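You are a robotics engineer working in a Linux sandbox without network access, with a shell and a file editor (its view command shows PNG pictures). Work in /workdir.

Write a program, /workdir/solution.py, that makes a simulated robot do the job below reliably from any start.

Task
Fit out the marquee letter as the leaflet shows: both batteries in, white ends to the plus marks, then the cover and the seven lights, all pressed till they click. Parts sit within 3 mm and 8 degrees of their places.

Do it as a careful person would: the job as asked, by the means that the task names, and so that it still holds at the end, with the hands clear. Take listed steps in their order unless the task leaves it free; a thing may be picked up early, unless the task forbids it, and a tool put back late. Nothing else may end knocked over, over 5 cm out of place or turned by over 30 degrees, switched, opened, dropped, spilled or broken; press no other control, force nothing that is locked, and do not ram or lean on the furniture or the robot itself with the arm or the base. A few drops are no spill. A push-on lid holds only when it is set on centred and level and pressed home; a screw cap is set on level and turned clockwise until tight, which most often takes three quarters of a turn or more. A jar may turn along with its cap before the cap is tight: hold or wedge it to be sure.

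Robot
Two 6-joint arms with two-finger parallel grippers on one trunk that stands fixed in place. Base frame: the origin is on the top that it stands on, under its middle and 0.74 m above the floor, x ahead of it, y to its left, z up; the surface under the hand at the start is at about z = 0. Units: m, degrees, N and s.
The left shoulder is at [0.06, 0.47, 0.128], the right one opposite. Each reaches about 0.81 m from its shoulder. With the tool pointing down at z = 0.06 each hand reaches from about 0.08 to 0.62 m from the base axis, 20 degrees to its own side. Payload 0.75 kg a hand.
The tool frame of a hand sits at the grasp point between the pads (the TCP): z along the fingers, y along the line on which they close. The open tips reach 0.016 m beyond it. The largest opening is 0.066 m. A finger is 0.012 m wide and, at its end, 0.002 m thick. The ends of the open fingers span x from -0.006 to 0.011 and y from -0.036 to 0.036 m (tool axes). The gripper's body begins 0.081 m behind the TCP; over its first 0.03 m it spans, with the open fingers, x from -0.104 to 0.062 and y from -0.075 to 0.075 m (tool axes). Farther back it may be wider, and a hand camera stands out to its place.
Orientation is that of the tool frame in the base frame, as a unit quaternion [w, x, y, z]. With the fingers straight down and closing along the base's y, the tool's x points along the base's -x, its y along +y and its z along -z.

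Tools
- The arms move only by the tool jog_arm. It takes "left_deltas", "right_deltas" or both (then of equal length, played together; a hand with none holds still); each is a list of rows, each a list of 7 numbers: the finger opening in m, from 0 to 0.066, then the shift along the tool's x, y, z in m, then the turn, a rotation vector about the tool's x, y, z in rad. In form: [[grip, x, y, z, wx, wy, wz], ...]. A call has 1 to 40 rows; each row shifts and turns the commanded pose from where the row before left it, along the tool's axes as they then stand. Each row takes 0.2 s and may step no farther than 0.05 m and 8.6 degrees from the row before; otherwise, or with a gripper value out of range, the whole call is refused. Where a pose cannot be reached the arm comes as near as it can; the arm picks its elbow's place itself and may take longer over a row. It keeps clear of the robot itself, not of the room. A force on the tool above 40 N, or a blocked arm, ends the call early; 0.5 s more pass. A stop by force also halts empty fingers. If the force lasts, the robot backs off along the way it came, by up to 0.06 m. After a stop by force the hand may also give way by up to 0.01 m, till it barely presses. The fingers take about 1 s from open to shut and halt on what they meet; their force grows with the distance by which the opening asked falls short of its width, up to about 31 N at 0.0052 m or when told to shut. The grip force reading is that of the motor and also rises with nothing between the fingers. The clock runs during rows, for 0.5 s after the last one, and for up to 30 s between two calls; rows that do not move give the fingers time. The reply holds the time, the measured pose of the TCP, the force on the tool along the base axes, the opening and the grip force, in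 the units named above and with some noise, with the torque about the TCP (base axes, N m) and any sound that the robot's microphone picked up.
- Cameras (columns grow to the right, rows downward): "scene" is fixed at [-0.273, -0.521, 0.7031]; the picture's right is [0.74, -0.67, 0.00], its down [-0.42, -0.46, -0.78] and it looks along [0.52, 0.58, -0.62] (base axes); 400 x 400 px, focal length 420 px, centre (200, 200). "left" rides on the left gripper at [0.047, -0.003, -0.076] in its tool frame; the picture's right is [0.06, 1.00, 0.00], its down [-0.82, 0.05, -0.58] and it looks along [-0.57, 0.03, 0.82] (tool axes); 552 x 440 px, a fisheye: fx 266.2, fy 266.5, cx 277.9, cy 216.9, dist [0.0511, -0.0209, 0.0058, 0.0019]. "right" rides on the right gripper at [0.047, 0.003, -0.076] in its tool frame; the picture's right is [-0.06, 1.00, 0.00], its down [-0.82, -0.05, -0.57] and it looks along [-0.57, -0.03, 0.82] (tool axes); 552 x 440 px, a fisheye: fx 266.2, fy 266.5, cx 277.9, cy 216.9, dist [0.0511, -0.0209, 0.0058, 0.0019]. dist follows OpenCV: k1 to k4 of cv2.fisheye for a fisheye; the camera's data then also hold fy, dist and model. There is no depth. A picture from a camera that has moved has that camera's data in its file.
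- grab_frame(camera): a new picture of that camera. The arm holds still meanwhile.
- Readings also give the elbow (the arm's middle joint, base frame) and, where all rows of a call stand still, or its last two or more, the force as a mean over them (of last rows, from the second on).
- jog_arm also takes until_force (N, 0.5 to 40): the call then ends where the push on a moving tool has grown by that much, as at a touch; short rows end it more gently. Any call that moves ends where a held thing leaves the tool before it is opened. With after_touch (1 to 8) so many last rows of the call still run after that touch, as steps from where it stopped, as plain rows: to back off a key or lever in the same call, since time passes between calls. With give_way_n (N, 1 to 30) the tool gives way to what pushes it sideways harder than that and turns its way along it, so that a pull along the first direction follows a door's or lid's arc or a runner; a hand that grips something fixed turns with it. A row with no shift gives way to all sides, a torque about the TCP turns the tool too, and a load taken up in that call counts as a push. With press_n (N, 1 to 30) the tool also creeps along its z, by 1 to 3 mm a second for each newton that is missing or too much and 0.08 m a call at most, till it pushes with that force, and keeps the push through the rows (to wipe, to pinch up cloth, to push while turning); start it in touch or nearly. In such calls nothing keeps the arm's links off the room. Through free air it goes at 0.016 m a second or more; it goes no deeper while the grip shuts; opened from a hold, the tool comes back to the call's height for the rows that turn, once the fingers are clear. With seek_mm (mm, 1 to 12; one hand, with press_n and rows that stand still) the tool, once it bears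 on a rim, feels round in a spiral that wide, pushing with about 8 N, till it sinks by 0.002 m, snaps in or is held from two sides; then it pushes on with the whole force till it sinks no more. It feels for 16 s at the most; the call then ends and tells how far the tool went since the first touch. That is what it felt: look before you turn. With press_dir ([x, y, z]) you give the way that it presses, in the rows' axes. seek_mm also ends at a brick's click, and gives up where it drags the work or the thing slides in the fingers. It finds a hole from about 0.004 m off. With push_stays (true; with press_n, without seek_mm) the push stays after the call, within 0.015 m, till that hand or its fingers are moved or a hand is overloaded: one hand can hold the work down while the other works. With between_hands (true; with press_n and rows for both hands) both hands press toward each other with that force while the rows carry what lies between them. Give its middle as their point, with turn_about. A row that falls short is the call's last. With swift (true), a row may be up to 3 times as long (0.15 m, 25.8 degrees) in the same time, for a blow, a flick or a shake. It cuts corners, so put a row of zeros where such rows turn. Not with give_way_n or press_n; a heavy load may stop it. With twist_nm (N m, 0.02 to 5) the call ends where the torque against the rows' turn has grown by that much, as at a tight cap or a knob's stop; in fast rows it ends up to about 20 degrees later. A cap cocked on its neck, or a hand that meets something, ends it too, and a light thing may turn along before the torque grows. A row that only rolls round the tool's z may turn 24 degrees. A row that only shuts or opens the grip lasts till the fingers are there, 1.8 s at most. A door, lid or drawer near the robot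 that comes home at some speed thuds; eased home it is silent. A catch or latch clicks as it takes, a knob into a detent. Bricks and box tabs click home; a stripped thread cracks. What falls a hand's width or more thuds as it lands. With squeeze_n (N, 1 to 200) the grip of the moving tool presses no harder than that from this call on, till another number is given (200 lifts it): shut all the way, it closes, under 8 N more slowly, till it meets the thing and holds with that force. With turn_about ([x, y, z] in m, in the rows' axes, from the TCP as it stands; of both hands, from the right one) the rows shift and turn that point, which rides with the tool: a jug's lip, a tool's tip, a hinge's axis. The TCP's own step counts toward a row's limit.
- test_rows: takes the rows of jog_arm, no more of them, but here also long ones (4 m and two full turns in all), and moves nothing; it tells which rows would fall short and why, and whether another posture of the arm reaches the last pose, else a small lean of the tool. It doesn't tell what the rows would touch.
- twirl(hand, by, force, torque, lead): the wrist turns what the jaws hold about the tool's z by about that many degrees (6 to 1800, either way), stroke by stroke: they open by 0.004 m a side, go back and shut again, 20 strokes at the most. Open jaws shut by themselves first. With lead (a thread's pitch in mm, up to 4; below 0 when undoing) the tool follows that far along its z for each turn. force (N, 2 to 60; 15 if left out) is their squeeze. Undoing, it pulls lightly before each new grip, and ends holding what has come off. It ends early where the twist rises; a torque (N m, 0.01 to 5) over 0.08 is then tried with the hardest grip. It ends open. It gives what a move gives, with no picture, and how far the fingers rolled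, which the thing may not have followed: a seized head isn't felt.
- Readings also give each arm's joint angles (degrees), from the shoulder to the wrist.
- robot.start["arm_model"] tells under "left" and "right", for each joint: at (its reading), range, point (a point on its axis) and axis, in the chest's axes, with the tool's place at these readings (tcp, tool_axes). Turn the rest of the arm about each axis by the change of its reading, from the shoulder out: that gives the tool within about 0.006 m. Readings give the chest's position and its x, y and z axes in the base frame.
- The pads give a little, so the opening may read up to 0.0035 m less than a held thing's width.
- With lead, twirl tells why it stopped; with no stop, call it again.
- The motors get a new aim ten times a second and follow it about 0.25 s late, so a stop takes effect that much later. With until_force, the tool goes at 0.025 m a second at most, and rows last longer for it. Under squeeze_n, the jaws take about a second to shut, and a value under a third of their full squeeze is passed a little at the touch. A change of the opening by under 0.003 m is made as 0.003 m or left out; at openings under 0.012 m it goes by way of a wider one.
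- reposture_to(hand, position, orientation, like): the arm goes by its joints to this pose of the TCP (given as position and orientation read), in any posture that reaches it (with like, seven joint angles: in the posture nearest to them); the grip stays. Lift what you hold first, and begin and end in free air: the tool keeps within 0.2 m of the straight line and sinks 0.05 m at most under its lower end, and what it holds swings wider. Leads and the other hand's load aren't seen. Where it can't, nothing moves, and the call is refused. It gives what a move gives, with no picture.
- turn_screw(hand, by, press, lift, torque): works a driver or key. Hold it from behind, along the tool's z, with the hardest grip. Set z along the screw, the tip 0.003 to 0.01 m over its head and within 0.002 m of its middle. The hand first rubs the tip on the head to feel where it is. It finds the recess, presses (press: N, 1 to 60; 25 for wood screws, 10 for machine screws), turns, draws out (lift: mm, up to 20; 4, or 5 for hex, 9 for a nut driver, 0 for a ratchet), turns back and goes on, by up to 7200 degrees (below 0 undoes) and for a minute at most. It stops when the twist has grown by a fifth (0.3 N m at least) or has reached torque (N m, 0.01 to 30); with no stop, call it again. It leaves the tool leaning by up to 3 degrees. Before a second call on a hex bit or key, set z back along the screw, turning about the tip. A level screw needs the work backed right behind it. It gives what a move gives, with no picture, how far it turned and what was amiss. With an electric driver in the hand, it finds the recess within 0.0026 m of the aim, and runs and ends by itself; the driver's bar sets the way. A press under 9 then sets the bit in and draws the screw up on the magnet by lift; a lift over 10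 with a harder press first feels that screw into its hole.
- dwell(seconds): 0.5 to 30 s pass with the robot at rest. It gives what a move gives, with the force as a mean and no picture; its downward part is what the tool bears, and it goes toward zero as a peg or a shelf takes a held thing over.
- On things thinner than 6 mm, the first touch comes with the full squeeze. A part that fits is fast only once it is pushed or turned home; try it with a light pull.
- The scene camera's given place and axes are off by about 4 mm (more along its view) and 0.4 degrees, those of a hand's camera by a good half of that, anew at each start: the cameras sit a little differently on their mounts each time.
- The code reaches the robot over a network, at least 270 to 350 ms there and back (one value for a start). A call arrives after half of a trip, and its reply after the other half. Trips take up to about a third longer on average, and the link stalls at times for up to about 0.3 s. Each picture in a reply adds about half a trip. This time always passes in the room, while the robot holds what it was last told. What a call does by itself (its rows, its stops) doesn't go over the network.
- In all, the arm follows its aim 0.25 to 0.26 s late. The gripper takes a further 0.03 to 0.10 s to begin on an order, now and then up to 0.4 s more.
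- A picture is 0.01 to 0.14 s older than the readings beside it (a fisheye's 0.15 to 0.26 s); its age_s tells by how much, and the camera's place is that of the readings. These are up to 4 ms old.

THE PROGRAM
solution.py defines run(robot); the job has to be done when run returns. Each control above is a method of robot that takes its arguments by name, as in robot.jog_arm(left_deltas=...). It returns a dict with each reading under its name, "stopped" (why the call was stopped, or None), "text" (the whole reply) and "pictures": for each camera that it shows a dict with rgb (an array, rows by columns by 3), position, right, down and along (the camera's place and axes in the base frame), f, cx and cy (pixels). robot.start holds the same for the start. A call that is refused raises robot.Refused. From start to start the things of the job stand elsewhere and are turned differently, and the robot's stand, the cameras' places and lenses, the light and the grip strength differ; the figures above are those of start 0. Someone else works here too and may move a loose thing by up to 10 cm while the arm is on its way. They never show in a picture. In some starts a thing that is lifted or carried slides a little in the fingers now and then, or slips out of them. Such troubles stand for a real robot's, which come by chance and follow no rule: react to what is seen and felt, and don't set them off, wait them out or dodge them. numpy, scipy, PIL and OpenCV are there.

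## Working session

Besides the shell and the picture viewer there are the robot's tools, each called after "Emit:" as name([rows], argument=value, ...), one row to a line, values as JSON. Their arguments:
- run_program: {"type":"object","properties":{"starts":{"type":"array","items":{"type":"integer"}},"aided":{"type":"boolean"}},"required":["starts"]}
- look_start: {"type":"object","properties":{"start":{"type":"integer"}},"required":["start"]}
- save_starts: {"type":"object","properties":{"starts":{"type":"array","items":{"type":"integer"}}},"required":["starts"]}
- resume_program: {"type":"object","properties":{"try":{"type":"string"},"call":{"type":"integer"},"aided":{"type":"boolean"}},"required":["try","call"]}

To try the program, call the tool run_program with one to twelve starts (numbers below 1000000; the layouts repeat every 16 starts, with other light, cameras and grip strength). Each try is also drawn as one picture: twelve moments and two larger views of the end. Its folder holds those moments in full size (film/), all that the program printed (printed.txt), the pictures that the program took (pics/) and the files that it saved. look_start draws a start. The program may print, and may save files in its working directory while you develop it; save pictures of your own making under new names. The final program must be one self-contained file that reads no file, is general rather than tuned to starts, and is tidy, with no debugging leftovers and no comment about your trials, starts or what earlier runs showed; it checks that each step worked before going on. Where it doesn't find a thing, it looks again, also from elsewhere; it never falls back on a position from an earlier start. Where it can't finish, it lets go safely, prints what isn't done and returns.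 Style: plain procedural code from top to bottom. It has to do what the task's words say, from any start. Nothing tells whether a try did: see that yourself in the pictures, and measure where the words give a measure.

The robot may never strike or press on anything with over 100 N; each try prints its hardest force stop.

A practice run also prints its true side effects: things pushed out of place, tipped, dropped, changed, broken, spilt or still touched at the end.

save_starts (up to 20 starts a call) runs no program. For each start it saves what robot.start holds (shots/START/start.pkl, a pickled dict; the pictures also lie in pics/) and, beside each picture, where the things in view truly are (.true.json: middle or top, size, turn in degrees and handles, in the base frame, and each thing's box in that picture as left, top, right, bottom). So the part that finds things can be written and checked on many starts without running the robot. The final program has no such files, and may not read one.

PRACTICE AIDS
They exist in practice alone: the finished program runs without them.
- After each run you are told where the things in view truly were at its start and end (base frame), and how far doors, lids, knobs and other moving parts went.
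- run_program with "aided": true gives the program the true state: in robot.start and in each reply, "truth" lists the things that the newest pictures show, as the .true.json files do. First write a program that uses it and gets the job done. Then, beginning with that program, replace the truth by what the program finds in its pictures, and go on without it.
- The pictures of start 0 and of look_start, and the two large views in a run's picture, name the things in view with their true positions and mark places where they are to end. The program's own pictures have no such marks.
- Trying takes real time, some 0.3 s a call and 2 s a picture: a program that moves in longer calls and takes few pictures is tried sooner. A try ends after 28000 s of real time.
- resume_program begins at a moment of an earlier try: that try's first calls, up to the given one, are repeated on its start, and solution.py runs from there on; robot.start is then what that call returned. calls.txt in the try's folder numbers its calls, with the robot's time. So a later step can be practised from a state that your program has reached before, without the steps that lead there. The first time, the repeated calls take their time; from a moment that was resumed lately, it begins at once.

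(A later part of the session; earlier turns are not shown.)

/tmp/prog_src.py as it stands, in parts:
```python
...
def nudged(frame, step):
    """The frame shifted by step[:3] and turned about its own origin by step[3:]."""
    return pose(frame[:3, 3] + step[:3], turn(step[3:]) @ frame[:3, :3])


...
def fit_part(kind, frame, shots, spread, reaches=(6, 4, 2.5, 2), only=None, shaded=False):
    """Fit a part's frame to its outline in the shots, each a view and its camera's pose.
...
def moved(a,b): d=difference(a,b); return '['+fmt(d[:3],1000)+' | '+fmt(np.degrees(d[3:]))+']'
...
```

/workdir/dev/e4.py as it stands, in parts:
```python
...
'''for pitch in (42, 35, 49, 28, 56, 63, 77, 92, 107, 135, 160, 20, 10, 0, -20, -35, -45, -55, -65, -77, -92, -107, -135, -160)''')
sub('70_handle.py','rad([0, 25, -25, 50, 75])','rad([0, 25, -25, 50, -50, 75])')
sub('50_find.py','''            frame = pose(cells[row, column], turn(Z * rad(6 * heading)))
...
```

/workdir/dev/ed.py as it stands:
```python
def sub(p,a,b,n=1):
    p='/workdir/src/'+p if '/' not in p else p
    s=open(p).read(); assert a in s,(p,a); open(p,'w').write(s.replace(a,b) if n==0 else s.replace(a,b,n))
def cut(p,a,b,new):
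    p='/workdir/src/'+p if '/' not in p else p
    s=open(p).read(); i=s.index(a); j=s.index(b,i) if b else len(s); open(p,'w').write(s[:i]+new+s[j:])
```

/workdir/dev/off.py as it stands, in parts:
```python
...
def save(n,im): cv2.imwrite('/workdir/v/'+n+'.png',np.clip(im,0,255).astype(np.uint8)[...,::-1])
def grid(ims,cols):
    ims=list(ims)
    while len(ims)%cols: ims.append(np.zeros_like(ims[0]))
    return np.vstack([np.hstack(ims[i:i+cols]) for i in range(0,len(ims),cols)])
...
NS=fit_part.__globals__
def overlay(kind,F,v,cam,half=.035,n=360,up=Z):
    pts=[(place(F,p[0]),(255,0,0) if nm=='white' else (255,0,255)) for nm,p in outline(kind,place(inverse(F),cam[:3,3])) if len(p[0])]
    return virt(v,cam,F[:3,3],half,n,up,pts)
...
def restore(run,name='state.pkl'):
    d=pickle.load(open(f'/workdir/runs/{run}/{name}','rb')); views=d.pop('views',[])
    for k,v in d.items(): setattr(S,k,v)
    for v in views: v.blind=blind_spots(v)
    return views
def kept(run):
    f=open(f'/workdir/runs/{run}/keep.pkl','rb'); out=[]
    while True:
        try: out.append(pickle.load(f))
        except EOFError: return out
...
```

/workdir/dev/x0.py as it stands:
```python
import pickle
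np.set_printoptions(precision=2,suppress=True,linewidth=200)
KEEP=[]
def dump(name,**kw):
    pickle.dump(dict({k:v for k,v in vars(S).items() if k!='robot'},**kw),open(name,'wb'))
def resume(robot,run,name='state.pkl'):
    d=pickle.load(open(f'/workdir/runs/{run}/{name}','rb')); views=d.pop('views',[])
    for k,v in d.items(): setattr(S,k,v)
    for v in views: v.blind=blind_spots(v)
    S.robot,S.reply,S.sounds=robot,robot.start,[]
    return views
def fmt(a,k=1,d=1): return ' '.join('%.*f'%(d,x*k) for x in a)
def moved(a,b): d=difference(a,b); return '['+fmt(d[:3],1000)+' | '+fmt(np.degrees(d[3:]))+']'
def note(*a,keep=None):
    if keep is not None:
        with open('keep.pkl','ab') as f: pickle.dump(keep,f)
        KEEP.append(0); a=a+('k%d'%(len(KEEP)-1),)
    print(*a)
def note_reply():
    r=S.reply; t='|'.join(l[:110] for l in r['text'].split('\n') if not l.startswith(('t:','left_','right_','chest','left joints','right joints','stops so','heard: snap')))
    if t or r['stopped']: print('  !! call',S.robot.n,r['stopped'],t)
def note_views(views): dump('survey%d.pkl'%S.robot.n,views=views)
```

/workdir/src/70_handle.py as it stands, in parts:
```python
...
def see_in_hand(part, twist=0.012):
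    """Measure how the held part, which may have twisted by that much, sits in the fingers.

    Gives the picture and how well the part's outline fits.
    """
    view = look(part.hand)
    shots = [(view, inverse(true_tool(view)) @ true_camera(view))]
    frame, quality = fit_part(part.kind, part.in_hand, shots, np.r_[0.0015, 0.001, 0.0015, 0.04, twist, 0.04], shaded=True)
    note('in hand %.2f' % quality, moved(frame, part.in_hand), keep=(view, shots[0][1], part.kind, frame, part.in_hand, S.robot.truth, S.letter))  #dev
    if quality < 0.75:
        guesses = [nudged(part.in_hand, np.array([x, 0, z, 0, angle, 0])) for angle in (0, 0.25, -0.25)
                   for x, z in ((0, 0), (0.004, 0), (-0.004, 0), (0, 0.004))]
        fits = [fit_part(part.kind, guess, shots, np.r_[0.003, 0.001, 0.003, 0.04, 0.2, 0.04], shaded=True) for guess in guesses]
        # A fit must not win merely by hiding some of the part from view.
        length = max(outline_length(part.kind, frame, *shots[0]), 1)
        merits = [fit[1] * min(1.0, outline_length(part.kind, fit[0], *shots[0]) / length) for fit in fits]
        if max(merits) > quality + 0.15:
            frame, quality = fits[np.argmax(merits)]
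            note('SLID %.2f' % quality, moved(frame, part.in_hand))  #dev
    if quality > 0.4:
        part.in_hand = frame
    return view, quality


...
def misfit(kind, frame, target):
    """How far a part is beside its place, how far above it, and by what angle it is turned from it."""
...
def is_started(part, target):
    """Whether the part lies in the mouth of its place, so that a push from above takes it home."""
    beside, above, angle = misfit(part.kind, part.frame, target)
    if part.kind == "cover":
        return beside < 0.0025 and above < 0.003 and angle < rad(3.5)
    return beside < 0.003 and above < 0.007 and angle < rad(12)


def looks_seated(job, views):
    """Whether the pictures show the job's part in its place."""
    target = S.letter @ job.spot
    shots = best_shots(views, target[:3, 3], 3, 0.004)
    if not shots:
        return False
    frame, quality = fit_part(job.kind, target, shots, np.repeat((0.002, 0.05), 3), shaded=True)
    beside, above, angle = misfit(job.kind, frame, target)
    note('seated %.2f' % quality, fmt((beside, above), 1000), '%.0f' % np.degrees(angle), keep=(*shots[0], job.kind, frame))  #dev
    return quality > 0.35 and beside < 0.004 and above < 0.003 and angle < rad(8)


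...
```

Emit:
run_program(starts=[95,96,97,98,99,100,101,102,103,104,105,106])

```text
start 95: the program ran to its end; ended at 933 s after 507 calls; force stops 0; side effects: none; picture: runs/032_start95/film.png
truly, at the start (base frame, m): purple battery middle [0.22, 0.279, 0.018], turned -46.0 degrees; purple battery middle [0.305, 0.294, 0.018], turned 84.0 degrees; battery cover middle [0.398, 0.235, 0.021], turned -90.0 degrees; yellow globe light middle [0.421, -0.203, 0.02], turned -110.0 degrees; yellow globe light middle [0.414, -0.09, 0.02], turned -110.0 degrees; yellow globe light middle [0.249, -0.145, 0.02], turned -109.0 degrees; yellow globe light middle [0.206, -0.298, 0.009], turned -165.0 degrees; green globe light middle [0.151, -0.094, 0.009], turned 3.0 degrees; green globe light middle [0.38, -0.178, 0.02], turned 122.0 degrees; blue globe light middle [0.32, -0.07, 0.02], turned 31.0 degrees; red marquee letter middle [0.342, 0.05, 0.034], turned -90.0 degrees; marquee work board middle [0.343, 0.05, 0.012], turned -90.0 degrees; marquee leaflet middle [0.604, 0.121, 0.133], turned -89.0 degrees
truly, at the end (base frame, m): battery cover middle [0.26, 0.05, 0.06], turned -91.0 degrees; yellow globe light middle [0.316, -0.004, 0.056], turned -85.0 degrees; yellow globe light middle [0.435, -0.004, 0.055], turned -92.0 degrees; yellow globe light middle [0.316, 0.103, 0.055], turned -124.0 degrees; yellow globe light middle [0.436, 0.102, 0.055], turned -164.0 degrees; green globe light middle [0.376, 0.103, 0.056], turned 108.0 degrees; green globe light middle [0.375, -0.003, 0.056], turned -126.0 degrees; blue globe light middle [0.376, 0.05, 0.055], turned -127.0 degrees

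start 96: the program ran to its end; ended at 812 s after 439 calls; force stops 0; side effects: none; picture: runs/032_start96/film.png
truly, at the start (base frame, m): purple battery middle [0.223, 0.185, 0.022], turned -90.0 degrees; purple battery middle [0.247, 0.244, 0.018], turned 170.0 degrees; battery cover middle [0.332, 0.213, 0.021], turned 61.0 degrees; yellow globe light middle [0.169, -0.155, 0.02], turned 167.0 degrees; yellow globe light middle [0.345, -0.12, 0.02], turned 72.0 degrees; yellow globe light middle [0.14, -0.206, 0.009], turned 127.0 degrees; yellow globe light middle [0.138, -0.28, 0.009], turned -144.0 degrees; green globe light middle [0.321, -0.223, 0.02], turned -3.0 degrees; green globe light middle [0.344, -0.291, 0.02], turned -33.0 degrees; blue globe light middle [0.279, -0.167, 0.032], turned -90.0 degrees; red marquee letter middle [0.292, 0.0, 0.034], turned -90.0 degrees; marquee work board middle [0.293, 0.0, 0.012], turned -90.0 degrees; marquee leaflet middle [0.555, 0.008, 0.133], turned -89.0 degrees
truly, at the end (base frame, m): battery cover middle [0.21, 0.0, 0.06], turned 89.0 degrees; yellow globe light middle [0.267, 0.053, 0.055], turned -114.0 degrees; yellow globe light middle [0.386, -0.053, 0.055], turned -114.0 degrees; yellow globe light middle [0.266, -0.052, 0.055], turned -104.0 degrees; yellow globe light middle [0.387, 0.053, 0.055], turned 165.0 degrees; green globe light middle [0.326, -0.053, 0.055], turned -138.0 degrees; green globe light middle [0.327, 0.053, 0.055], turned -126.0 degrees; blue globe light middle [0.326, 0.0, 0.055], turned -143.0 degrees

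start 97: the program ran to its end; ended at 934 s after 514 calls; force stops 0; side effects: none; picture: runs/032_start97/film.png
truly, at the start (base frame, m): purple battery middle [0.288, 0.248, 0.018], turned 97.0 degrees; purple battery middle [0.287, 0.13, 0.018], turned -113.0 degrees; battery cover middle [0.358, 0.214, 0.021], turned 39.0 degrees; yellow globe light middle [0.315, -0.26, 0.02], turned 83.0 degrees; yellow globe light middle [0.319, -0.169, 0.02], turned -136.0 degrees; yellow globe light middle [0.235, -0.218, 0.032], turned -90.0 degrees; yellow globe light middle [0.132, -0.29, 0.009], turned 171.0 degrees; green globe light middle [0.367, -0.273, 0.02], turned 116.0 degrees; green globe light middle [0.182, -0.174, 0.02], turned 71.0 degrees; blue globe light middle [0.38, -0.124, 0.02], turned 46.0 degrees; red marquee letter middle [0.292, 0.0, 0.034], turned -90.0 degrees; marquee work board middle [0.293, 0.0, 0.012], turned -90.0 degrees; marquee leaflet middle [0.575, -0.084, 0.133], turned -93.0 degrees
truly, at the end (base frame, m): battery cover middle [0.211, 0.0, 0.06], turned -90.0 degrees; yellow globe light middle [0.267, 0.053, 0.055], turned -154.0 degrees; yellow globe light middle [0.267, -0.052, 0.056], turned -84.0 degrees; yellow globe light middle [0.387, 0.053, 0.055], turned -23.0 degrees; yellow globe light middle [0.387, -0.053, 0.055], turned 141.0 degrees; green globe light middle [0.327, -0.053, 0.056], turned -93.0 degrees; green globe light middle [0.327, 0.053, 0.055], turned -94.0 degrees; blue globe light middle [0.326, 0.0, 0.055], turned -77.0 degrees

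start 98: the program ran to its end; ended at 1168 s after 582 calls; force stops 0; side effects: none; picture: runs/032_start98/film.png
truly, at the start (base frame, m): purple battery middle [0.188, 0.187, 0.007], turned -100.0 degrees; purple battery middle [0.337, 0.087, 0.018], turned 68.0 degrees; battery cover middle [0.412, 0.108, 0.021], turned 31.0 degrees; yellow globe light middle [0.244, -0.151, 0.02], turned -86.0 degrees; yellow globe light middle [0.329, -0.251, 0.032], turned -90.0 degrees; yellow globe light middle [0.254, -0.253, 0.02], turned 142.0 degrees; yellow globe light middle [0.177, -0.298, 0.009], turned -141.0 degrees; green globe light middle [0.201, -0.178, 0.015], turned 164.0 degrees; green globe light middle [0.231, -0.227, 0.02], turned 7.0 degrees; blue globe light middle [0.366, -0.209, 0.02], turned 149.0 degrees; red marquee letter middle [0.342, -0.05, 0.034], turned -90.0 degrees; marquee work board middle [0.343, -0.05, 0.012], turned -90.0 degrees; marquee leaflet middle [0.617, -0.023, 0.133], turned -94.0 degrees
truly, at the end (base frame, m): battery cover middle [0.26, -0.05, 0.06], turned 90.0 degrees; yellow globe light middle [0.316, -0.103, 0.055], turned -47.0 degrees; yellow globe light middle [0.436, 0.003, 0.055], turned 4.0 degrees; yellow globe light middle [0.436, -0.103, 0.055], turned -147.0 degrees; yellow globe light middle [0.316, 0.003, 0.056], turned 23.0 degrees; green globe light middle [0.376, -0.103, 0.055], turned -86.0 degrees; green globe light middle [0.376, 0.003, 0.055], turned -105.0 degrees; blue globe light middle [0.376, -0.05, 0.055], turned -115.0 degrees

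start 99: the program ran to its end; ended at 1018 s after 528 calls; force stops 0; side effects: none; picture: runs/032_start99/film.png
truly, at the start (base frame, m): purple battery middle [0.16, 0.246, 0.018], turned -112.0 degrees; purple battery middle [0.215, 0.218, 0.018], turned -157.0 degrees; battery cover middle [0.36, 0.192, 0.021], turned 158.0 degrees; yellow globe light middle [0.206, -0.187, 0.02], turned -139.0 degrees; yellow globe light middle [0.344, -0.223, 0.02], turned -107.0 degrees; yellow globe light middle [0.201, -0.226, 0.02], turned -17.0 degrees; yellow globe light middle [0.132, -0.256, 0.009], turned -168.0 degrees; green globe light middle [0.277, -0.287, 0.02], turned -66.0 degrees; green globe light middle [0.279, -0.235, 0.032], turned -90.0 degrees; blue globe light middle [0.278, -0.122, 0.02], turned 34.0 degrees; red marquee letter middle [0.292, 0.0, 0.034], turned -90.0 degrees; marquee work board middle [0.293, 0.0, 0.012], turned -90.0 degrees; marquee leaflet middle [0.556, 0.073, 0.133], turned -89.0 degrees
truly, at the end (base frame, m): battery cover middle [0.21, 0.001, 0.06], turned 89.0 degrees; yellow globe light middle [0.266, -0.053, 0.055], turned -155.0 degrees; yellow globe light middle [0.385, -0.054, 0.055], turned -85.0 degrees; yellow globe light middle [0.386, 0.052, 0.055], turned -122.0 degrees; yellow globe light middle [0.266, 0.053, 0.055], turned -152.0 degrees; green globe light middle [0.325, -0.053, 0.055], turned -116.0 degrees; green globe light middle [0.326, 0.053, 0.055], turned 10.0 degrees; blue globe light middle [0.326, 0.0, 0.055], turned -106.0 degrees

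start 100: the program ran to its end; ended at 1139 s after 577 calls; force stops 0; side effects: none; picture: runs/032_start100/film.png
truly, at the start (base frame, m): purple battery middle [0.152, 0.274, 0.018], turned -166.0 degrees; purple battery middle [0.212, 0.281, 0.018], turned -80.0 degrees; battery cover middle [0.324, 0.207, 0.021], turned -16.0 degrees; yellow globe light middle [0.174, -0.074, 0.02], turned -101.0 degrees; yellow globe light middle [0.349, -0.089, 0.02], turned -91.0 degrees; yellow globe light middle [0.185, -0.168, 0.032], turned -90.0 degrees; yellow globe light middle [0.167, -0.277, 0.009], turned -68.0 degrees; green globe light middle [0.263, -0.188, 0.021], turned -160.0 degrees; green globe light middle [0.305, -0.261, 0.012], turned -53.0 degrees; blue globe light middle [0.308, -0.137, 0.02], turned -35.0 degrees; marquee leaflet middle [0.513, 0.049, 0.133], turned -92.0 degrees; red marquee letter middle [0.242, 0.05, 0.034], turned -90.0 degrees; marquee work board middle [0.243, 0.05, 0.012], turned -90.0 degrees
truly, at the end (base frame, m): battery cover middle [0.16, 0.051, 0.06], turned -90.0 degrees; yellow globe light middle [0.216, -0.003, 0.055], turned -66.0 degrees; yellow globe light middle [0.336, -0.003, 0.055], turned -134.0 degrees; yellow globe light middle [0.336, 0.103, 0.055], turned -18.0 degrees; yellow globe light middle [0.217, 0.104, 0.055], turned -145.0 degrees; green globe light middle [0.276, 0.104, 0.055], turned -94.0 degrees; green globe light middle [0.276, -0.003, 0.055], turned -162.0 degrees; blue globe light middle [0.276, 0.05, 0.055], turned -155.0 degrees

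start 101: the program ran to its end; ended at 819 s after 422 calls; force stops 0; side effects: none; picture: runs/032_start101/film.png
truly, at the start (base frame, m): purple battery middle [0.078, 0.177, 0.007], turned 90.0 degrees; purple battery middle [0.251, 0.192, 0.018], turned 43.0 degrees; battery cover middle [0.369, 0.112, 0.021], turned -136.0 degrees; yellow globe light middle [0.235, -0.2, 0.032], turned -90.0 degrees; yellow globe light middle [0.305, -0.168, 0.02], turned -155.0 degrees; yellow globe light middle [0.139, -0.237, 0.009], turned -178.0 degrees; yellow globe light middle [0.212, -0.401, 0.009], turned -32.0 degrees; green globe light middle [0.264, -0.335, 0.02], turned 95.0 degrees; green globe light middle [0.183, -0.22, 0.02], turned -91.0 degrees; blue globe light middle [0.374, -0.196, 0.02], turned -38.0 degrees; red marquee letter middle [0.292, -0.05, 0.034], turned -90.0 degrees; marquee work board middle [0.293, -0.05, 0.012], turned -90.0 degrees; marquee leaflet middle [0.57, -0.015, 0.133], turned -86.0 degrees
truly, at the end (base frame, m): battery cover middle [0.21, -0.049, 0.06], turned 90.0 degrees; yellow globe light middle [0.386, 0.003, 0.055], turned -25.0 degrees; yellow globe light middle [0.386, -0.103, 0.056], turned -146.0 degrees; yellow globe light middle [0.267, -0.102, 0.056], turned -45.0 degrees; yellow globe light middle [0.266, 0.003, 0.055], turned -37.0 degrees; green globe light middle [0.326, 0.003, 0.055], turned -118.0 degrees; green globe light middle [0.326, -0.103, 0.055], turned -131.0 degrees; blue globe light middle [0.326, -0.05, 0.055], turned -137.0 degrees

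start 102: the program ran to its end; ended at 1250 s after 649 calls; force stops 0; side effects: none; picture: runs/032_start102/film.png
truly, at the start (base frame, m): purple battery middle [0.11, 0.243, 0.007], turned 38.0 degrees; purple battery middle [0.233, 0.199, 0.018], turned -145.0 degrees; battery cover middle [0.386, 0.12, 0.021], turned -58.0 degrees; yellow globe light middle [0.235, -0.2, 0.032], turned -90.0 degrees; yellow globe light middle [0.344, -0.257, 0.02], turned -2.0 degrees; yellow globe light middle [0.198, -0.231, 0.02], turned 73.0 degrees; yellow globe light middle [0.222, -0.398, 0.009], turned -124.0 degrees; green globe light middle [0.235, -0.234, 0.032], turned -90.0 degrees; green globe light middle [0.265, -0.379, 0.009], turned -139.0 degrees; blue globe light middle [0.377, -0.179, 0.02], turned 51.0 degrees; red marquee letter middle [0.292, -0.05, 0.034], turned -90.0 degrees; marquee work board middle [0.293, -0.05, 0.012], turned -90.0 degrees; marquee leaflet middle [0.554, -0.014, 0.133], turned -94.0 degrees
truly, at the end (base frame, m): battery cover middle [0.21, -0.05, 0.06], turned -90.0 degrees; yellow globe light middle [0.387, 0.003, 0.056], turned -2.0 degrees; yellow globe light middle [0.266, -0.103, 0.055], turned 85.0 degrees; yellow globe light middle [0.267, 0.003, 0.055], turned -75.0 degrees; yellow globe light middle [0.386, -0.103, 0.055], turned -126.0 degrees; green globe light middle [0.326, 0.003, 0.056], turned -118.0 degrees; green globe light middle [0.326, -0.103, 0.055], turned 125.0 degrees; blue globe light middle [0.327, -0.051, 0.056], turned -131.0 degrees

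start 103: the program ran to its end; ended at 976 s after 497 calls; force stops 0; side effects: none; picture: runs/032_start103/film.png
truly, at the start (base frame, m): purple battery middle [0.11, 0.18, 0.018], turned -124.0 degrees; purple battery middle [0.224, 0.171, 0.018], turned 3.0 degrees; battery cover middle [0.317, 0.142, 0.021], turned -78.0 degrees; yellow globe light middle [0.113, -0.192, 0.02], turned -123.0 degrees; yellow globe light middle [0.3, -0.275, 0.02], turned -94.0 degrees; yellow globe light middle [0.136, -0.272, 0.02], turned -156.0 degrees; yellow globe light middle [0.197, -0.395, 0.009], turned -74.0 degrees; green globe light middle [0.278, -0.322, 0.02], turned 3.0 degrees; green globe light middle [0.184, -0.172, 0.02], turned 24.0 degrees; blue globe light middle [0.32, -0.168, 0.02], turned 84.0 degrees; red marquee letter middle [0.242, -0.05, 0.034], turned -90.0 degrees; marquee work board middle [0.243, -0.05, 0.012], turned -90.0 degrees
truly, at the end (base frame, m): battery cover middle [0.161, -0.049, 0.06], turned -90.0 degrees; yellow globe light middle [0.216, 0.003, 0.055], turned -95.0 degrees; yellow globe light middle [0.337, -0.102, 0.055], turned -86.0 degrees; yellow globe light middle [0.336, 0.004, 0.055], turned -105.0 degrees; yellow globe light middle [0.217, -0.102, 0.055], turned 111.0 degrees; green globe light middle [0.277, 0.004, 0.055], turned -157.0 degrees; green globe light middle [0.276, -0.102, 0.055], turned 155.0 degrees; blue globe light middle [0.277, -0.049, 0.055], turned -152.0 degrees

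start 104: the program ran to its end; ended at 804 s after 421 calls; force stops 0; side effects: none; picture: runs/032_start104/film.png
truly, at the start (base frame, m): purple battery middle [0.147, 0.288, 0.018], turned -118.0 degrees; purple battery middle [0.218, 0.235, 0.022], turned -90.0 degrees; battery cover middle [0.299, 0.256, 0.021], turned 22.0 degrees; yellow globe light middle [0.146, -0.105, 0.02], turned 134.0 degrees; yellow globe light middle [0.308, -0.142, 0.02], turned 61.0 degrees; yellow globe light middle [0.081, -0.167, 0.009], turned -147.0 degrees; yellow globe light middle [0.097, -0.22, 0.012], turned -135.0 degrees; green globe light middle [0.292, -0.293, 0.009], turned -131.0 degrees; green globe light middle [0.314, -0.202, 0.02], turned 59.0 degrees; blue globe light middle [0.292, -0.082, 0.02], turned 179.0 degrees; marquee leaflet middle [0.514, -0.034, 0.133], turned -94.0 degrees; red marquee letter middle [0.242, 0.05, 0.034], turned -90.0 degrees; marquee work board middle [0.243, 0.05, 0.012], turned -90.0 degrees
truly, at the end (base frame, m): battery cover middle [0.16, 0.051, 0.06], turned -90.0 degrees; yellow globe light middle [0.216, -0.003, 0.055], turned -111.0 degrees; yellow globe light middle [0.336, 0.103, 0.055], turned -116.0 degrees; yellow globe light middle [0.216, 0.104, 0.055], turned -102.0 degrees; yellow globe light middle [0.336, -0.003, 0.055], turned -113.0 degrees; green globe light middle [0.276, -0.003, 0.055], turned 176.0 degrees; green globe light middle [0.276, 0.103, 0.056], turned -80.0 degrees; blue globe light middle [0.276, 0.05, 0.055], turned 77.0 degrees

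start 105: the program ran to its end; ended at 946 s after 501 calls; force stops 0; side effects: none; picture: runs/032_start105/film.png
truly, at the start (base frame, m): purple battery middle [0.223, 0.285, 0.022], turned -90.0 degrees; purple battery middle [0.282, 0.337, 0.018], turned 11.0 degrees; battery cover middle [0.328, 0.242, 0.021], turned -171.0 degrees; yellow globe light middle [0.308, -0.138, 0.02], turned -56.0 degrees; yellow globe light middle [0.314, -0.04, 0.02], turned -106.0 degrees; yellow globe light middle [0.126, -0.11, 0.009], turned -138.0 degrees; yellow globe light middle [0.221, -0.282, 0.009], turned 117.0 degrees; green globe light middle [0.188, -0.073, 0.02], turned 149.0 degrees; green globe light middle [0.302, -0.171, 0.02], turned 161.0 degrees; blue globe light middle [0.392, -0.054, 0.02], turned -128.0 degrees; red marquee letter middle [0.292, 0.1, 0.034], turned -90.0 degrees; marquee work board middle [0.293, 0.1, 0.012], turned -90.0 degrees; marquee leaflet middle [0.581, 0.145, 0.133], turned -91.0 degrees
truly, at the end (base frame, m): battery cover middle [0.21, 0.1, 0.06], turned 90.0 degrees; yellow globe light middle [0.266, 0.047, 0.055], turned -126.0 degrees; yellow globe light middle [0.386, 0.047, 0.056], turned -97.0 degrees; yellow globe light middle [0.266, 0.152, 0.056], turned -107.0 degrees; yellow globe light middle [0.385, 0.153, 0.056], turned -163.0 degrees; green globe light middle [0.326, 0.153, 0.055], turned -121.0 degrees; green globe light middle [0.326, 0.047, 0.055], turned -144.0 degrees; blue globe light middle [0.326, 0.1, 0.056], turned 85.0 degrees; red marquee letter middle [0.292, 0.1, 0.034], turned -90.0 degrees; marquee work board middle [0.293, 0.1, 0.012], turned -90.0 degrees

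start 106: the program ran to its end; ended at 814 s after 426 calls; force stops 0; side effects: none; picture: runs/032_start106/film.png
truly, at the start (base frame, m): purple battery middle [0.222, 0.248, 0.018], turned -111.0 degrees; purple battery middle [0.286, 0.214, 0.018], turned -72.0 degrees; battery cover middle [0.375, 0.216, 0.021], turned -101.0 degrees; yellow globe light middle [0.141, -0.103, 0.009], turned -63.0 degrees; yellow globe light middle [0.389, -0.218, 0.02], turned -1.0 degrees; yellow globe light middle [0.178, -0.194, 0.02], turned 130.0 degrees; yellow globe light middle [0.132, -0.247, 0.009], turned -145.0 degrees; green globe light middle [0.336, -0.24, 0.02], turned 17.0 degrees; green globe light middle [0.323, -0.295, 0.02], turned 135.0 degrees; blue globe light middle [0.382, -0.163, 0.02], turned 80.0 degrees; red marquee letter middle [0.292, 0.0, 0.034], turned -90.0 degrees; marquee work board middle [0.293, 0.0, 0.012], turned -90.0 degrees; marquee leaflet middle [0.56, -0.083, 0.133], turned -87.0 degrees
truly, at the end (base frame, m): battery cover middle [0.21, 0.0, 0.06], turned -90.0 degrees; yellow globe light middle [0.386, 0.052, 0.055], turned 106.0 degrees; yellow globe light middle [0.266, 0.053, 0.055], turned -124.0 degrees; yellow globe light middle [0.385, -0.054, 0.056], turned -67.0 degrees; yellow globe light middle [0.266, -0.052, 0.056], turned 5.0 degrees; green globe light middle [0.326, 0.052, 0.055], turned -107.0 degrees; green globe light middle [0.326, -0.053, 0.055], turned -115.0 degrees; blue globe light middle [0.326, 0.0, 0.055], turned -138.0 degrees
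```

```bash
cd /workdir && python dev/sum.py 032
```

```text
032_start100 {S10} batL+ batL+ covL[x 1.0:30] preL+ bluR+ greR+(seated 0.34 0.5 0.5 0 k19) preL[x -1.1:32] greR(re)~<the green light did not stay where it was laid>{S5} greR+ yelR+ yelR+ yelR(re) yelR+ yelR(re) yelR+<all parts are fitted> 
032_start101 {S10} batL+ batL+ covL+ bluR+ greR+ greR+ yelR+ yelR+ yelR+ yelR(re) yelR+<all parts are fitted> 
032_start102 {S10} batL+ batL+ covL+ bluR+ greR+ greR[x 9.2:16][x 2.0:26] preR[x -28.7:3] preR[x -7.3:2] greL<the green light is not where it was seen>{S5} rakR<no green light could be gripped where it lay>{S5} greR(re) greL+ yelR+ yelR+ yelR+ yelR+<all parts are fitted> 
032_start103 {S10} batL+ batL+ covL+ bluR+ greR+ greR(re) greL+ yelR+ yelR+ yelR+ yelR(re)~<the yellow light did not stay where it was laid>{S1} yelR+(seated 0.62 0.9 0.7 7 k49)<all parts are fitted> 
032_start104 {S10} batL+ batL+ covL+ bluL+ greR~~+ greR+ yelR+ yelR+ yelR+ yelR+<all parts are fitted> 
032_start105 {S10} batL+ batL+ covL+ bluL+ greR+ greR(re)~<the green light did not stay where it was laid>{S5} greR+ yelR+ yelR+ yelR+ yelR(re) yelR+(seated 0.63 3.1 1.6 3 k46)<all parts are fitted> 
032_start106 {S10} batL+ batL+ covL+ bluR+ greR+ greR+ yelR(approach 14 -1.0 2.1 1.3 a0.5)+ yelR+ yelR+ yelR+<all parts are fitted> 
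032_start95 {S10} batL+ batL+ covL+ bluR+ greR+ greR+ yelR[x 9.6:15]+ yelR+ yelR(re) yelR+ yelR(re) yelR+<all parts are fitted> 
032_start96 {S10} batL+ batL+ covL+ bluR+ greR+ greR+ yelR+ yelR+ yelR+ yelR(re) yelR+<all parts are fitted> 
032_start97 {S10} batL+ batL+ covL[x 0.4:31]~~[x 3.1:32]~~[x 5.2:17]~~+ bluR+ greR+ greR+ yelR+ yelR+ yelR+ yelR+<all parts are fitted> 
032_start98 {S10} batL~+ batL+ covL+ bluR+ greR<the green light does not get into its place><the green light did not stay where it was laid>{S6} greR+(seated 0.39 0.8 0.5 0 k26) greR(re)<the green light did not stay where it was laid>{S5} greR+ yelR+ yelR+ yelR(re)~ yelR+ yelR(re)(approach 8 1.2 1.1 3.1 a0.6) yelL+<all parts are fitted> 
032_start99 {S10} batL+ batL(re) batL+ covL+ bluR(re) bluR+ greR~~+ greR(re) greR+ yelR+ yelR+ yelR(re) yelR+ yelR(re) yelR+<all parts are fitted> 
```

```bash
cd /workdir && awk '/===== green/{n++} n>=2 && n<=3' runs/032_start102/out.txt | head -34 | cut -c1-190; echo ------; awk '/===== cover/{n++} /===== blue/{exit} n>=1' runs/032_start97/out.txt | cut -c1-190;  echo ------; awk '/===== green/{n++} n==1' runs/032_start98/out.txt | cut -c1-150 | head -30
```

```text
===== green right cost 1.6 direct call 238
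refit 0.93 [-0.2 -0.6 -0.6 | 0.0 0.0 0.1] k20
approach 7 0.3 -0.7 0.2 a0.3
grip 18.9
in hand 0.80 [0.3 1.3 0.9 | -0.5 0.1 0.5] k21
in hand 0.76 [0.1 0.0 -0.7 | -0.2 0.1 0.2] k22
local [0.3 0.5 -0.1 | -0.0 0.1 0.1]
put 44 9 122 62 26 -89 z 0.13 0.66 -0.74
approach 6 0.2 0.3 0.1 a0.6
push 9.8:3 9.4:6 9.3:8 9.3:10 9.4:10 9.4:12 9.3:13 9.2:16 side 0.4 -0.1 []
in hand 0.59 [-0.1 0.1 -0.2 | 0.5 -0.8 -0.4] k23
in hand 0.60 [0.4 0.2 -0.8 | -0.4 0.1 0.3] k24
local [0.5 0.4 0.0 | 0.0 0.1 0.1]
put 44 9 121 60 26 -86 z 0.13 0.65 -0.75
approach 12 -0.7 0.5 0.3 a0.3
push 8.4:4 7.4:7 5.8:7 5.2:8 5.0:11 4.9:11 4.8:11 4.7:12 4.6:15 4.3:16 4.1:17 4.0:20 3.8:20 3.4:23 3.3:24 3.1:23 2.4:23 2.3:26 2.0:26 side -1.6 1.6 []
in hand 0.64 [-0.7 -0.1 -1.7 | 1.1 0.6 -1.0] k25
===== press right call 306
local [0.4 -0.3 0.1 | 0.0 -0.1 -0.1]
approach 7 -0.8 0.2 -0.1 a0.2
push 9.2:1 5.8:2 4.8:4 4.1:8 4.0:8 3.9:11 3.8:13 3.3:14 3.2:16 2.9:16 2.8:18 2.3:19 2.1:20 1.9:21 -4.1:16 -28.7:3 side -4.2 -8.5 []
===== press right call 333
local [0.4 0.4 0.2 | 0.0 -0.1 0.1]
approach 6 0.6 0.0 0.3 a0.1
push 5.6:0 1.8:2 -2.4:1 -7.3:2 side 0.1 -0.7 []
===== green left cost 0.4 direct call 347
refit 0.13 [1.3 0.2 -0.1 | 0.1 -0.2 0.0] k26
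the green light is not where it was seen
survey [('gre', '269 -36 23'), ('yel', '235 -199 41'), ('yel', '219 -389 12'), ('yel', '338 -263 22'), ('yel', '191 -233 23')]
===== rake right cost -0.0 -0.26 -0.97 0.00 call 380
refit 0.78 [1.0 -0.2 -0.3 | -0.3 0.1 -2.4] k27
approach 11 -0.4 -0.3 0.8 a0.3
no green light could be gripped where it lay
survey [('gre', '264 -41 22'), ('yel', '235 -199 42'), ('yel', '338 -263 22'), ('yel', '191 -233 22'), ('yel', '219 -389 12')]
------
===== cover left cost 0.1 direct call 127
refit 0.93 [0.0 -0.3 0.3 | -0.0 -0.0 0.1] k8
approach 7 0.5 0.3 -0.7 a0.1
grip 11.9
in hand 0.96 [0.5 -0.2 -0.1 | 0.6 -0.1 0.3] k9
in hand 0.92 [-0.1 0.2 0.5 | -0.4 -0.0 -0.2] k10
local [-0.3 -0.3 -0.2 | -0.1 -0.1 0.0]
put -73 31 74 0 75 17 z 0.00 0.00 -1.00
approach 11 -0.3 -0.7 1.5 a0.5
push 7.4:2 5.5:3 5.5:6 5.2:9 4.5:11 3.3:11 2.0:14 2.1:13 2.0:14 1.9:17 1.8:20 1.6:22 1.2:20 0.9:26 0.7:25 0.5:29 0.4:30 0.4:31 side 0.6 -0.8 []
in hand 0.39 [-0.5 -0.2 -0.7 | 0.2 -2.1 0.4] k11
SLID 0.76 [2.9 -0.1 -1.3 | 0.1 -5.2 -0.3]
in hand 0.38 [0.0 -0.2 -0.4 | 0.1 -0.1 0.6] k12
SLID 0.85 [-3.4 -0.1 -0.9 | 0.1 -0.5 0.3]
local [-0.2 -0.6 -0.3 | -0.1 -0.2 0.0]
put -73 35 67 2 83 16 z 0.01 0.10 -0.99
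approach 9 0.3 -0.5 1.0 a0.3
push 7.0:2 5.5:4 5.3:8 5.3:8 5.2:11 5.1:13 5.0:14 4.9:15 4.8:19 4.7:19 4.2:20 3.2:24 3.2:24 3.2:29 3.2:31 3.1:30 3.1:32 side 0.5 -1.8 []
in hand 0.58 [-0.1 0.2 0.4 | -0.0 -5.0 -0.3] k13
SLID 0.82 [3.0 0.3 -0.7 | 0.6 -10.3 0.2]
in hand 0.46 [-0.1 -0.1 -0.0 | 0.0 0.3 -0.5] k14
SLID 0.94 [-3.1 -0.2 0.8 | -0.1 5.7 -0.2]
local [0.0 -0.6 -0.1 | -0.0 -0.1 0.1]
put -74 39 60 4 90 15 z 0.01 0.18 -0.98
approach 12 0.4 -0.6 -0.3 a0.2
push 6.1:4 6.1:5 5.9:10 5.6:9 5.4:14 5.3:14 5.2:17 side -0.6 -2.0 []
in hand 0.56 [0.1 0.1 0.3 | -0.1 -1.3 0.1] k15
SLID 0.76 [3.2 0.0 1.4 | -0.3 -0.5 -0.1]
in hand 0.46 [0.2 -0.2 -0.3 | 0.1 -0.2 0.2] k16
SLID 0.88 [-3.3 -0.2 -1.1 | -0.1 -0.4 0.1]
local [-0.1 -0.3 -0.1 | -0.1 -0.1 0.1]
put -74 40 59 3 92 15 z 0.01 0.20 -0.98
approach 7 -0.0 0.5 -1.2 a0.4
push 2.6:1 1.0:7 0.8:10 -0.3:10 side 0.3 -0.4 ['snap']
seated 0.93 0.9 -0.7 1 k17
------
===== green right cost 4.9 direct call 202
refit 0.96 [0.4 0.2 -0.3 | -0.1 0.1 0.2] k16
approach 9 -0.5 0.2 0.1 a0.3
grip 19.5
in hand 0.90 [2.2 0.7 -0.0 | -1.6 -0.1 2.7] k17
in hand 0.33 [-0.6 0.0 -1.4 | -0.3 0.0 0.4] k18
local [-0.3 0.3 0.1 | -0.0 -0.0 0.2]
put 46 26 104 93 28 -131 z 0.15 0.82 -0.55
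in hand 0.36 [-0.6 -0.1 -1.4 | -0.6 -0.0 0.8] k19
local [-0.2 0.3 -0.0 | -0.1 0.0 0.2]
put 46 26 104 93 28 -131 z 0.15 0.82 -0.55
in hand 0.36 [-0.5 -0.0 -1.4 | -0.3 0.0 0.4] k20
local [-0.1 0.2 -0.1 | -0.1 0.0 0.1]
put 46 26 104 93 28 -131 z 0.15 0.82 -0.55
in hand 0.36 [-0.6 0.0 -1.4 | -0.6 0.0 0.9] k21
local [-0.2 0.2 0.1 | -0.2 -0.0 0.1]
put 46 26 104 93 28 -131 z 0.15 0.82 -0.55
the green light does not get into its place
rest 360 2.235743104334766
approach 6 0.3 0.4 0.4 a0.1
refit 0.54 [1.2 0.8 -0.1 | -0.0 0.0 9.7] k22
the green light did not stay where it was laid
survey [('gre', '197 -181 12'), ('gre', '405 -307 23'), ('yel', '332 -253 42'), ('yel', '241 -161 23'), ('yel', '257 -262 22'), ('yel', '184 -306 12')
```

```bash
cd /workdir && cat > dev/a.py <<'E'
from off import *
ims=[]
for run,ids in (('032_start102',(22,23,24,25)),('032_start97',(10,11,12,13)),('032_start98',(17,18,19,22))):
    K=kept(run)
    for i in ids:
        v,cam,kind,F=K[i][:4]; im=overlay(kind,F,v,cam,.05 if kind=='cover' else .03,330,up=-cam[:3,1])
        if kind=='cover': im=cv2.LUT(im,np.array([min(255,255*(x/160)**.8) for x in range(256)],np.uint8))
        cv2.putText(im,'%s k%d'%(run[-3:],i),(3,14),0,.5,(255,255,0),1); ims.append(im)
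save('a',grid(ims,4))
E
python dev/a.py
```

```text
(no output)
```

View /workdir/v/a.png

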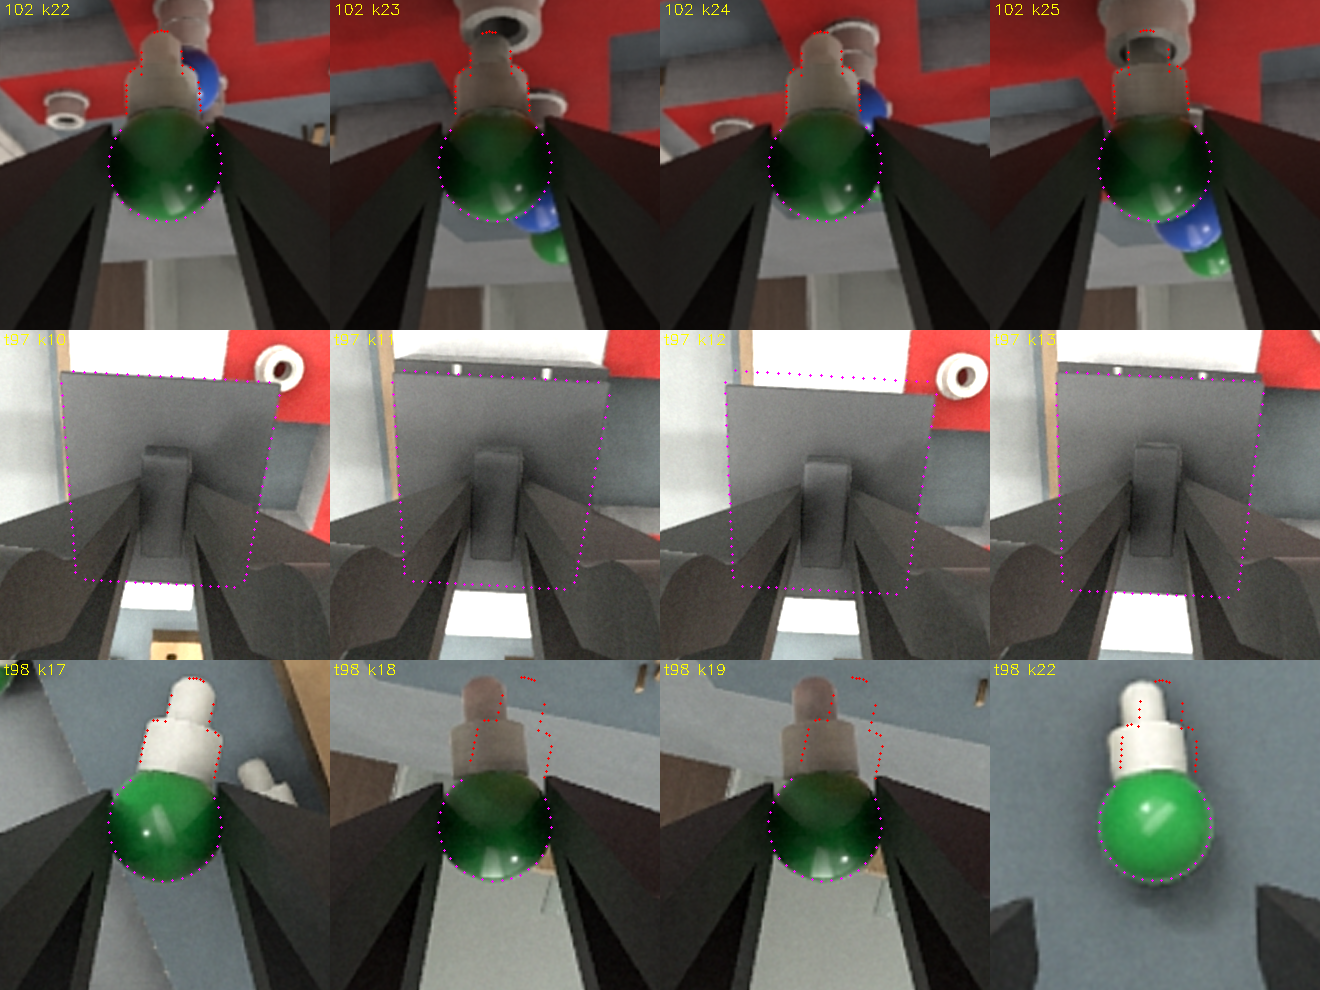

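```bash
cd /workdir && for r in 01[5-9] 02[0-4] 031 032; do python dev/sum.py $r 2>/dev/null; done | grep -o "\(bat\|cov\|blu\|gre\|yel\)[LR][^ ]*\( [0-9.:-]*\][^ ]*\)* pre[LR][^ ]*\( [0-9.:-]*\]\)\?" | head -40; echo; for r in 02[0-4] 032; do python dev/sum.py $r 2>/dev/null; done | grep -o "\(blu\|gre\|yel\)[LR]~*\[x [^ ]*\( [0-9.:-]*\][^ ]*\)*" | tr '\n' ';'; echo;  for r in 02[0-4] 032; do python dev/sum.py $r 2>/dev/null; done | grep -o "\(blu\|gre\|yel\)[LR]~*+" | wc -l;  for r in 02[0-4] 032; do python dev/sum.py $r 2>/dev/null; done | grep -o "cov[LR]~*\(\[x [^ ]*\( [0-9.:-]*\][^ ]*\)*\|+\)" | sort | uniq -c
```

```text
covL[x 2.1:31]~~[x 1.6:29] preL+
covL[x 2.2:33] preL+
covL[x 1.0:30] preL+
greR[x 9.2:16][x 2.0:26] preR[x -28.7:3]

greR[x 10.0:15]+(seated;greR[x 8.4:19]+;greR[x 9.2:17]+;greR[x 8.3:16]+;yelR[x 9.2:18]+<all;greR[x 8.6:17]+;greR[x 9.8:17]+;greR[x 9.2:16][x 2.0:26];yelR[x 9.6:15]+;
229
     29 covL+
      1 covL[x 0.4:31]~~[x 3.1:32]~~[x 5.2:17]~~+
      1 covL[x 1.0:30]
      1 covL[x 1.3:30]~~+
      1 covL[x 2.1:31]~~[x 1.6:29]
      1 covL[x 2.2:33]
      1 covL~+
```

```bash
cd /workdir && cat > dev/a.py <<'E'
from ed import *
cut('70_handle.py','        guesses = [nudged(part.in_hand, np.array([x, 0, z, 0, angle, 0]))','        # A fit must not win','''        sideways = np.cross(Y, part.in_hand[:3, 2])
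        slides = [(0, 0, 0), (0.004, 0, 0), (-0.004, 0, 0), (0, 0.004, 0)] + [(0, 0, 0.2), (0, 0, -0.2)] * (part.kind in LIGHTS)
        guesses = [nudged(part.in_hand, np.r_[x, 0, z, Y * pitch + sideways * skew]) for pitch in (0, 0.25, -0.25) for x, z, skew in slides]
        fits = [fit_part(part.kind, guess, shots, np.r_[0.003, 0.001, 0.003, 0.04, 0.2, 0.04], shaded=True) for guess in guesses]
''')
cut('70_handle.py','    if part.kind == "cover":\n        return beside < 0.0025','\n\ndef looks_seated','''    limits = {"cover": (0.0025, 0.003, rad(3.5)), "battery": (0.003, 0.007, rad(12))}.get(part.kind, (0.003, 0.002, rad(7)))
    return all(np.less((beside, above, angle), limits))
''')
sub('70_handle.py','''    beside, above, angle = misfit(part.kind, part.frame, target)
    limits =''','''    limits =''')
sub('70_handle.py','np.less((beside, above, angle), limits)','np.less(misfit(part.kind, part.frame, target), limits)')
E
python dev/a.py; cat > dev/t_hand2.py <<'E'
from off import *
import glob
from types import SimpleNamespace as N
log=[]; NS['note']=lambda *a,**k:log.append(a[0])
n=0
for pat in sys.argv[1:]:
  for run in sorted(glob.glob('/workdir/runs/'+pat)):
    run=run.split('/')[-1]; restore(run); K=kept(run); L=open('/workdir/runs/%s/out.txt'%run).read().split('\n')
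    for i,l in enumerate(L):
        if l.startswith('in hand') and float(l.split()[2])<.76:
            k=int(l.split()[-1][1:]); v,cam,kind,F,prior=K[k][:5]
            if kind not in LIGHTS: continue
            NS['look']=lambda h:v; NS['true_tool']=lambda v:np.eye(4); NS['true_camera']=lambda v:cam
            p=N(kind=kind,hand=v.hand,in_hand=prior); log.clear(); q=NS['see_in_hand'](p)[1]; n+=1
            old=float(L[i+1].split()[1]) if L[i+1].startswith('SLID') else float(l.split()[2])
            sk=lambda F:np.degrees(np.arcsin(F[1,2]))
            if abs(q-old)>.06 or abs(sk(p.in_hand)-sk(prior))>5: print(run[:3],run[9:],'k%d'%k,'old %.2f new %.2f'%(old,q),'skew %.0f -> %.0f'%(sk(prior),sk(p.in_hand)),moved(p.in_hand,prior))
print(n)
E
python dev/t_hand2.py '023*' '032*'
```

```text
Traceback (most recent call last):
  File "/workdir/dev/t_hand2.py", line 14, in <module>
    p=N(kind=kind,hand=v.hand,in_hand=prior); log.clear(); q=NS['see_in_hand'](p)[1]; n+=1
                                                             ~~~~~~~~~~~~~~~~~^^^
  File "/tmp/prog_src.py", line 1363, in see_in_hand
    note('in hand %.2f' % quality, moved(frame, part.in_hand), keep=(view, shots[0][1], part.kind, frame, part.in_hand, S.robot.truth, S.letter))  #dev
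                                                                                                                        ^^^^^^^
AttributeError: 'types.SimpleNamespace' object has no attribute 'robot'
```

```bash
cd /workdir && sed -i 's/^n=0$/n=0; S.robot=N(truth=None,n=0)/' dev/t_hand2.py && python dev/t_hand2.py '023*' '032*'
```

```text
023 57 k37 old 0.60 new 0.66 skew 0 -> -10 [2.5 1.1 1.9 | 2.0 2.4 -9.5]
023 63 k45 old 0.71 new 0.55 skew -1 -> -0 [-0.7 -0.0 0.1 | -0.4 -0.3 0.3]
032 105 k21 old 0.42 new 0.43 skew 0 -> -10 [2.0 -0.4 2.1 | 2.6 -19.7 -10.1]
032 98 k18 old 0.33 new 0.90 skew 15 -> -1 [-0.6 -0.2 -1.5 | 10.5 0.8 -12.0]
032 98 k19 old 0.36 new 0.92 skew 15 -> -1 [-0.3 -0.2 -1.8 | 9.2 -1.6 -12.9]
032 98 k20 old 0.36 new 0.87 skew 15 -> -1 [-0.5 -0.3 -1.6 | 10.5 -0.3 -11.7]
032 98 k21 old 0.36 new 0.95 skew 15 -> -1 [-0.3 -0.2 -1.8 | 9.2 -1.3 -13.1]
143
```

```bash
cd /workdir && cat > dev/a.py <<'E'
from off import *
from types import SimpleNamespace as N
NS['note']=lambda *a,**k:None; S.robot=N(truth=None,n=0)
ims=[]
for run,k in (('023_start57',37),('032_start105',21),('023_start63',45)):
    restore(run); K=kept(run); v,cam,kind,F,prior=K[k][:5]
    NS['look']=lambda h:v; NS['true_tool']=lambda v:np.eye(4); NS['true_camera']=lambda v:cam
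    p=N(kind=kind,hand=v.hand,in_hand=prior); q=NS['see_in_hand'](p)[1]
    for G in (prior,F,p.in_hand): ims.append(overlay(kind,G,v,cam,.03,300,up=-cam[:3,1]))
    v2,c2,kd,F2=K[k+1][:4]; ims.append(overlay(kd,F2,v2,c2,.03,300,up=-c2[:3,1]))
    print([l[:90] for l in open('/workdir/runs/%s/out.txt'%run).read().split('k%d\n'%k)[1].split('\n')[:5]])
save('a',grid(ims,4))
E
python dev/a.py
```

```text
['SLID 0.60 [3.6 0.2 -0.1 | 0.0 20.5 -4.5]', 'rest 360 0.9139410537785377', 'approach 8 -0.3 1.6 0.7 a0.3', 'refit 0.83 [-2.4 -0.1 0.7 | -0.0 -0.0 3.3] k38', '===== yellow right cost 0.7 direct call 407']
['SLID 0.42 [0.0 -0.1 5.0 | -0.1 19.1 2.9]', 'rest 348 1.5181896704134554', 'approach 10 -0.2 0.6 1.1 a0.1', 'refit 0.52 [0.8 2.5 -1.8 | 0.0 0.0 5.5] k22', 'the green light did not stay where it was laid']
['in hand 0.68 [0.8 0.4 -0.4 | 1.3 0.1 -0.8] k46', 'local [-0.2 -0.3 -0.2 | 0.0 -0.1 -0.1]', 'put 58 22 96 17 31 -24 z 0.16 0.52 -0.84', 'approach 10 0.5 0.2 0.8 a0.2', 'push 11.0:3 9.8:4 9.1:3 7.5:4 6.9:8 6.0:8 5.8:8 5.2:10 4.8:11 4.7:11 4.7:12 4.7:12 4.7:16 ']
```

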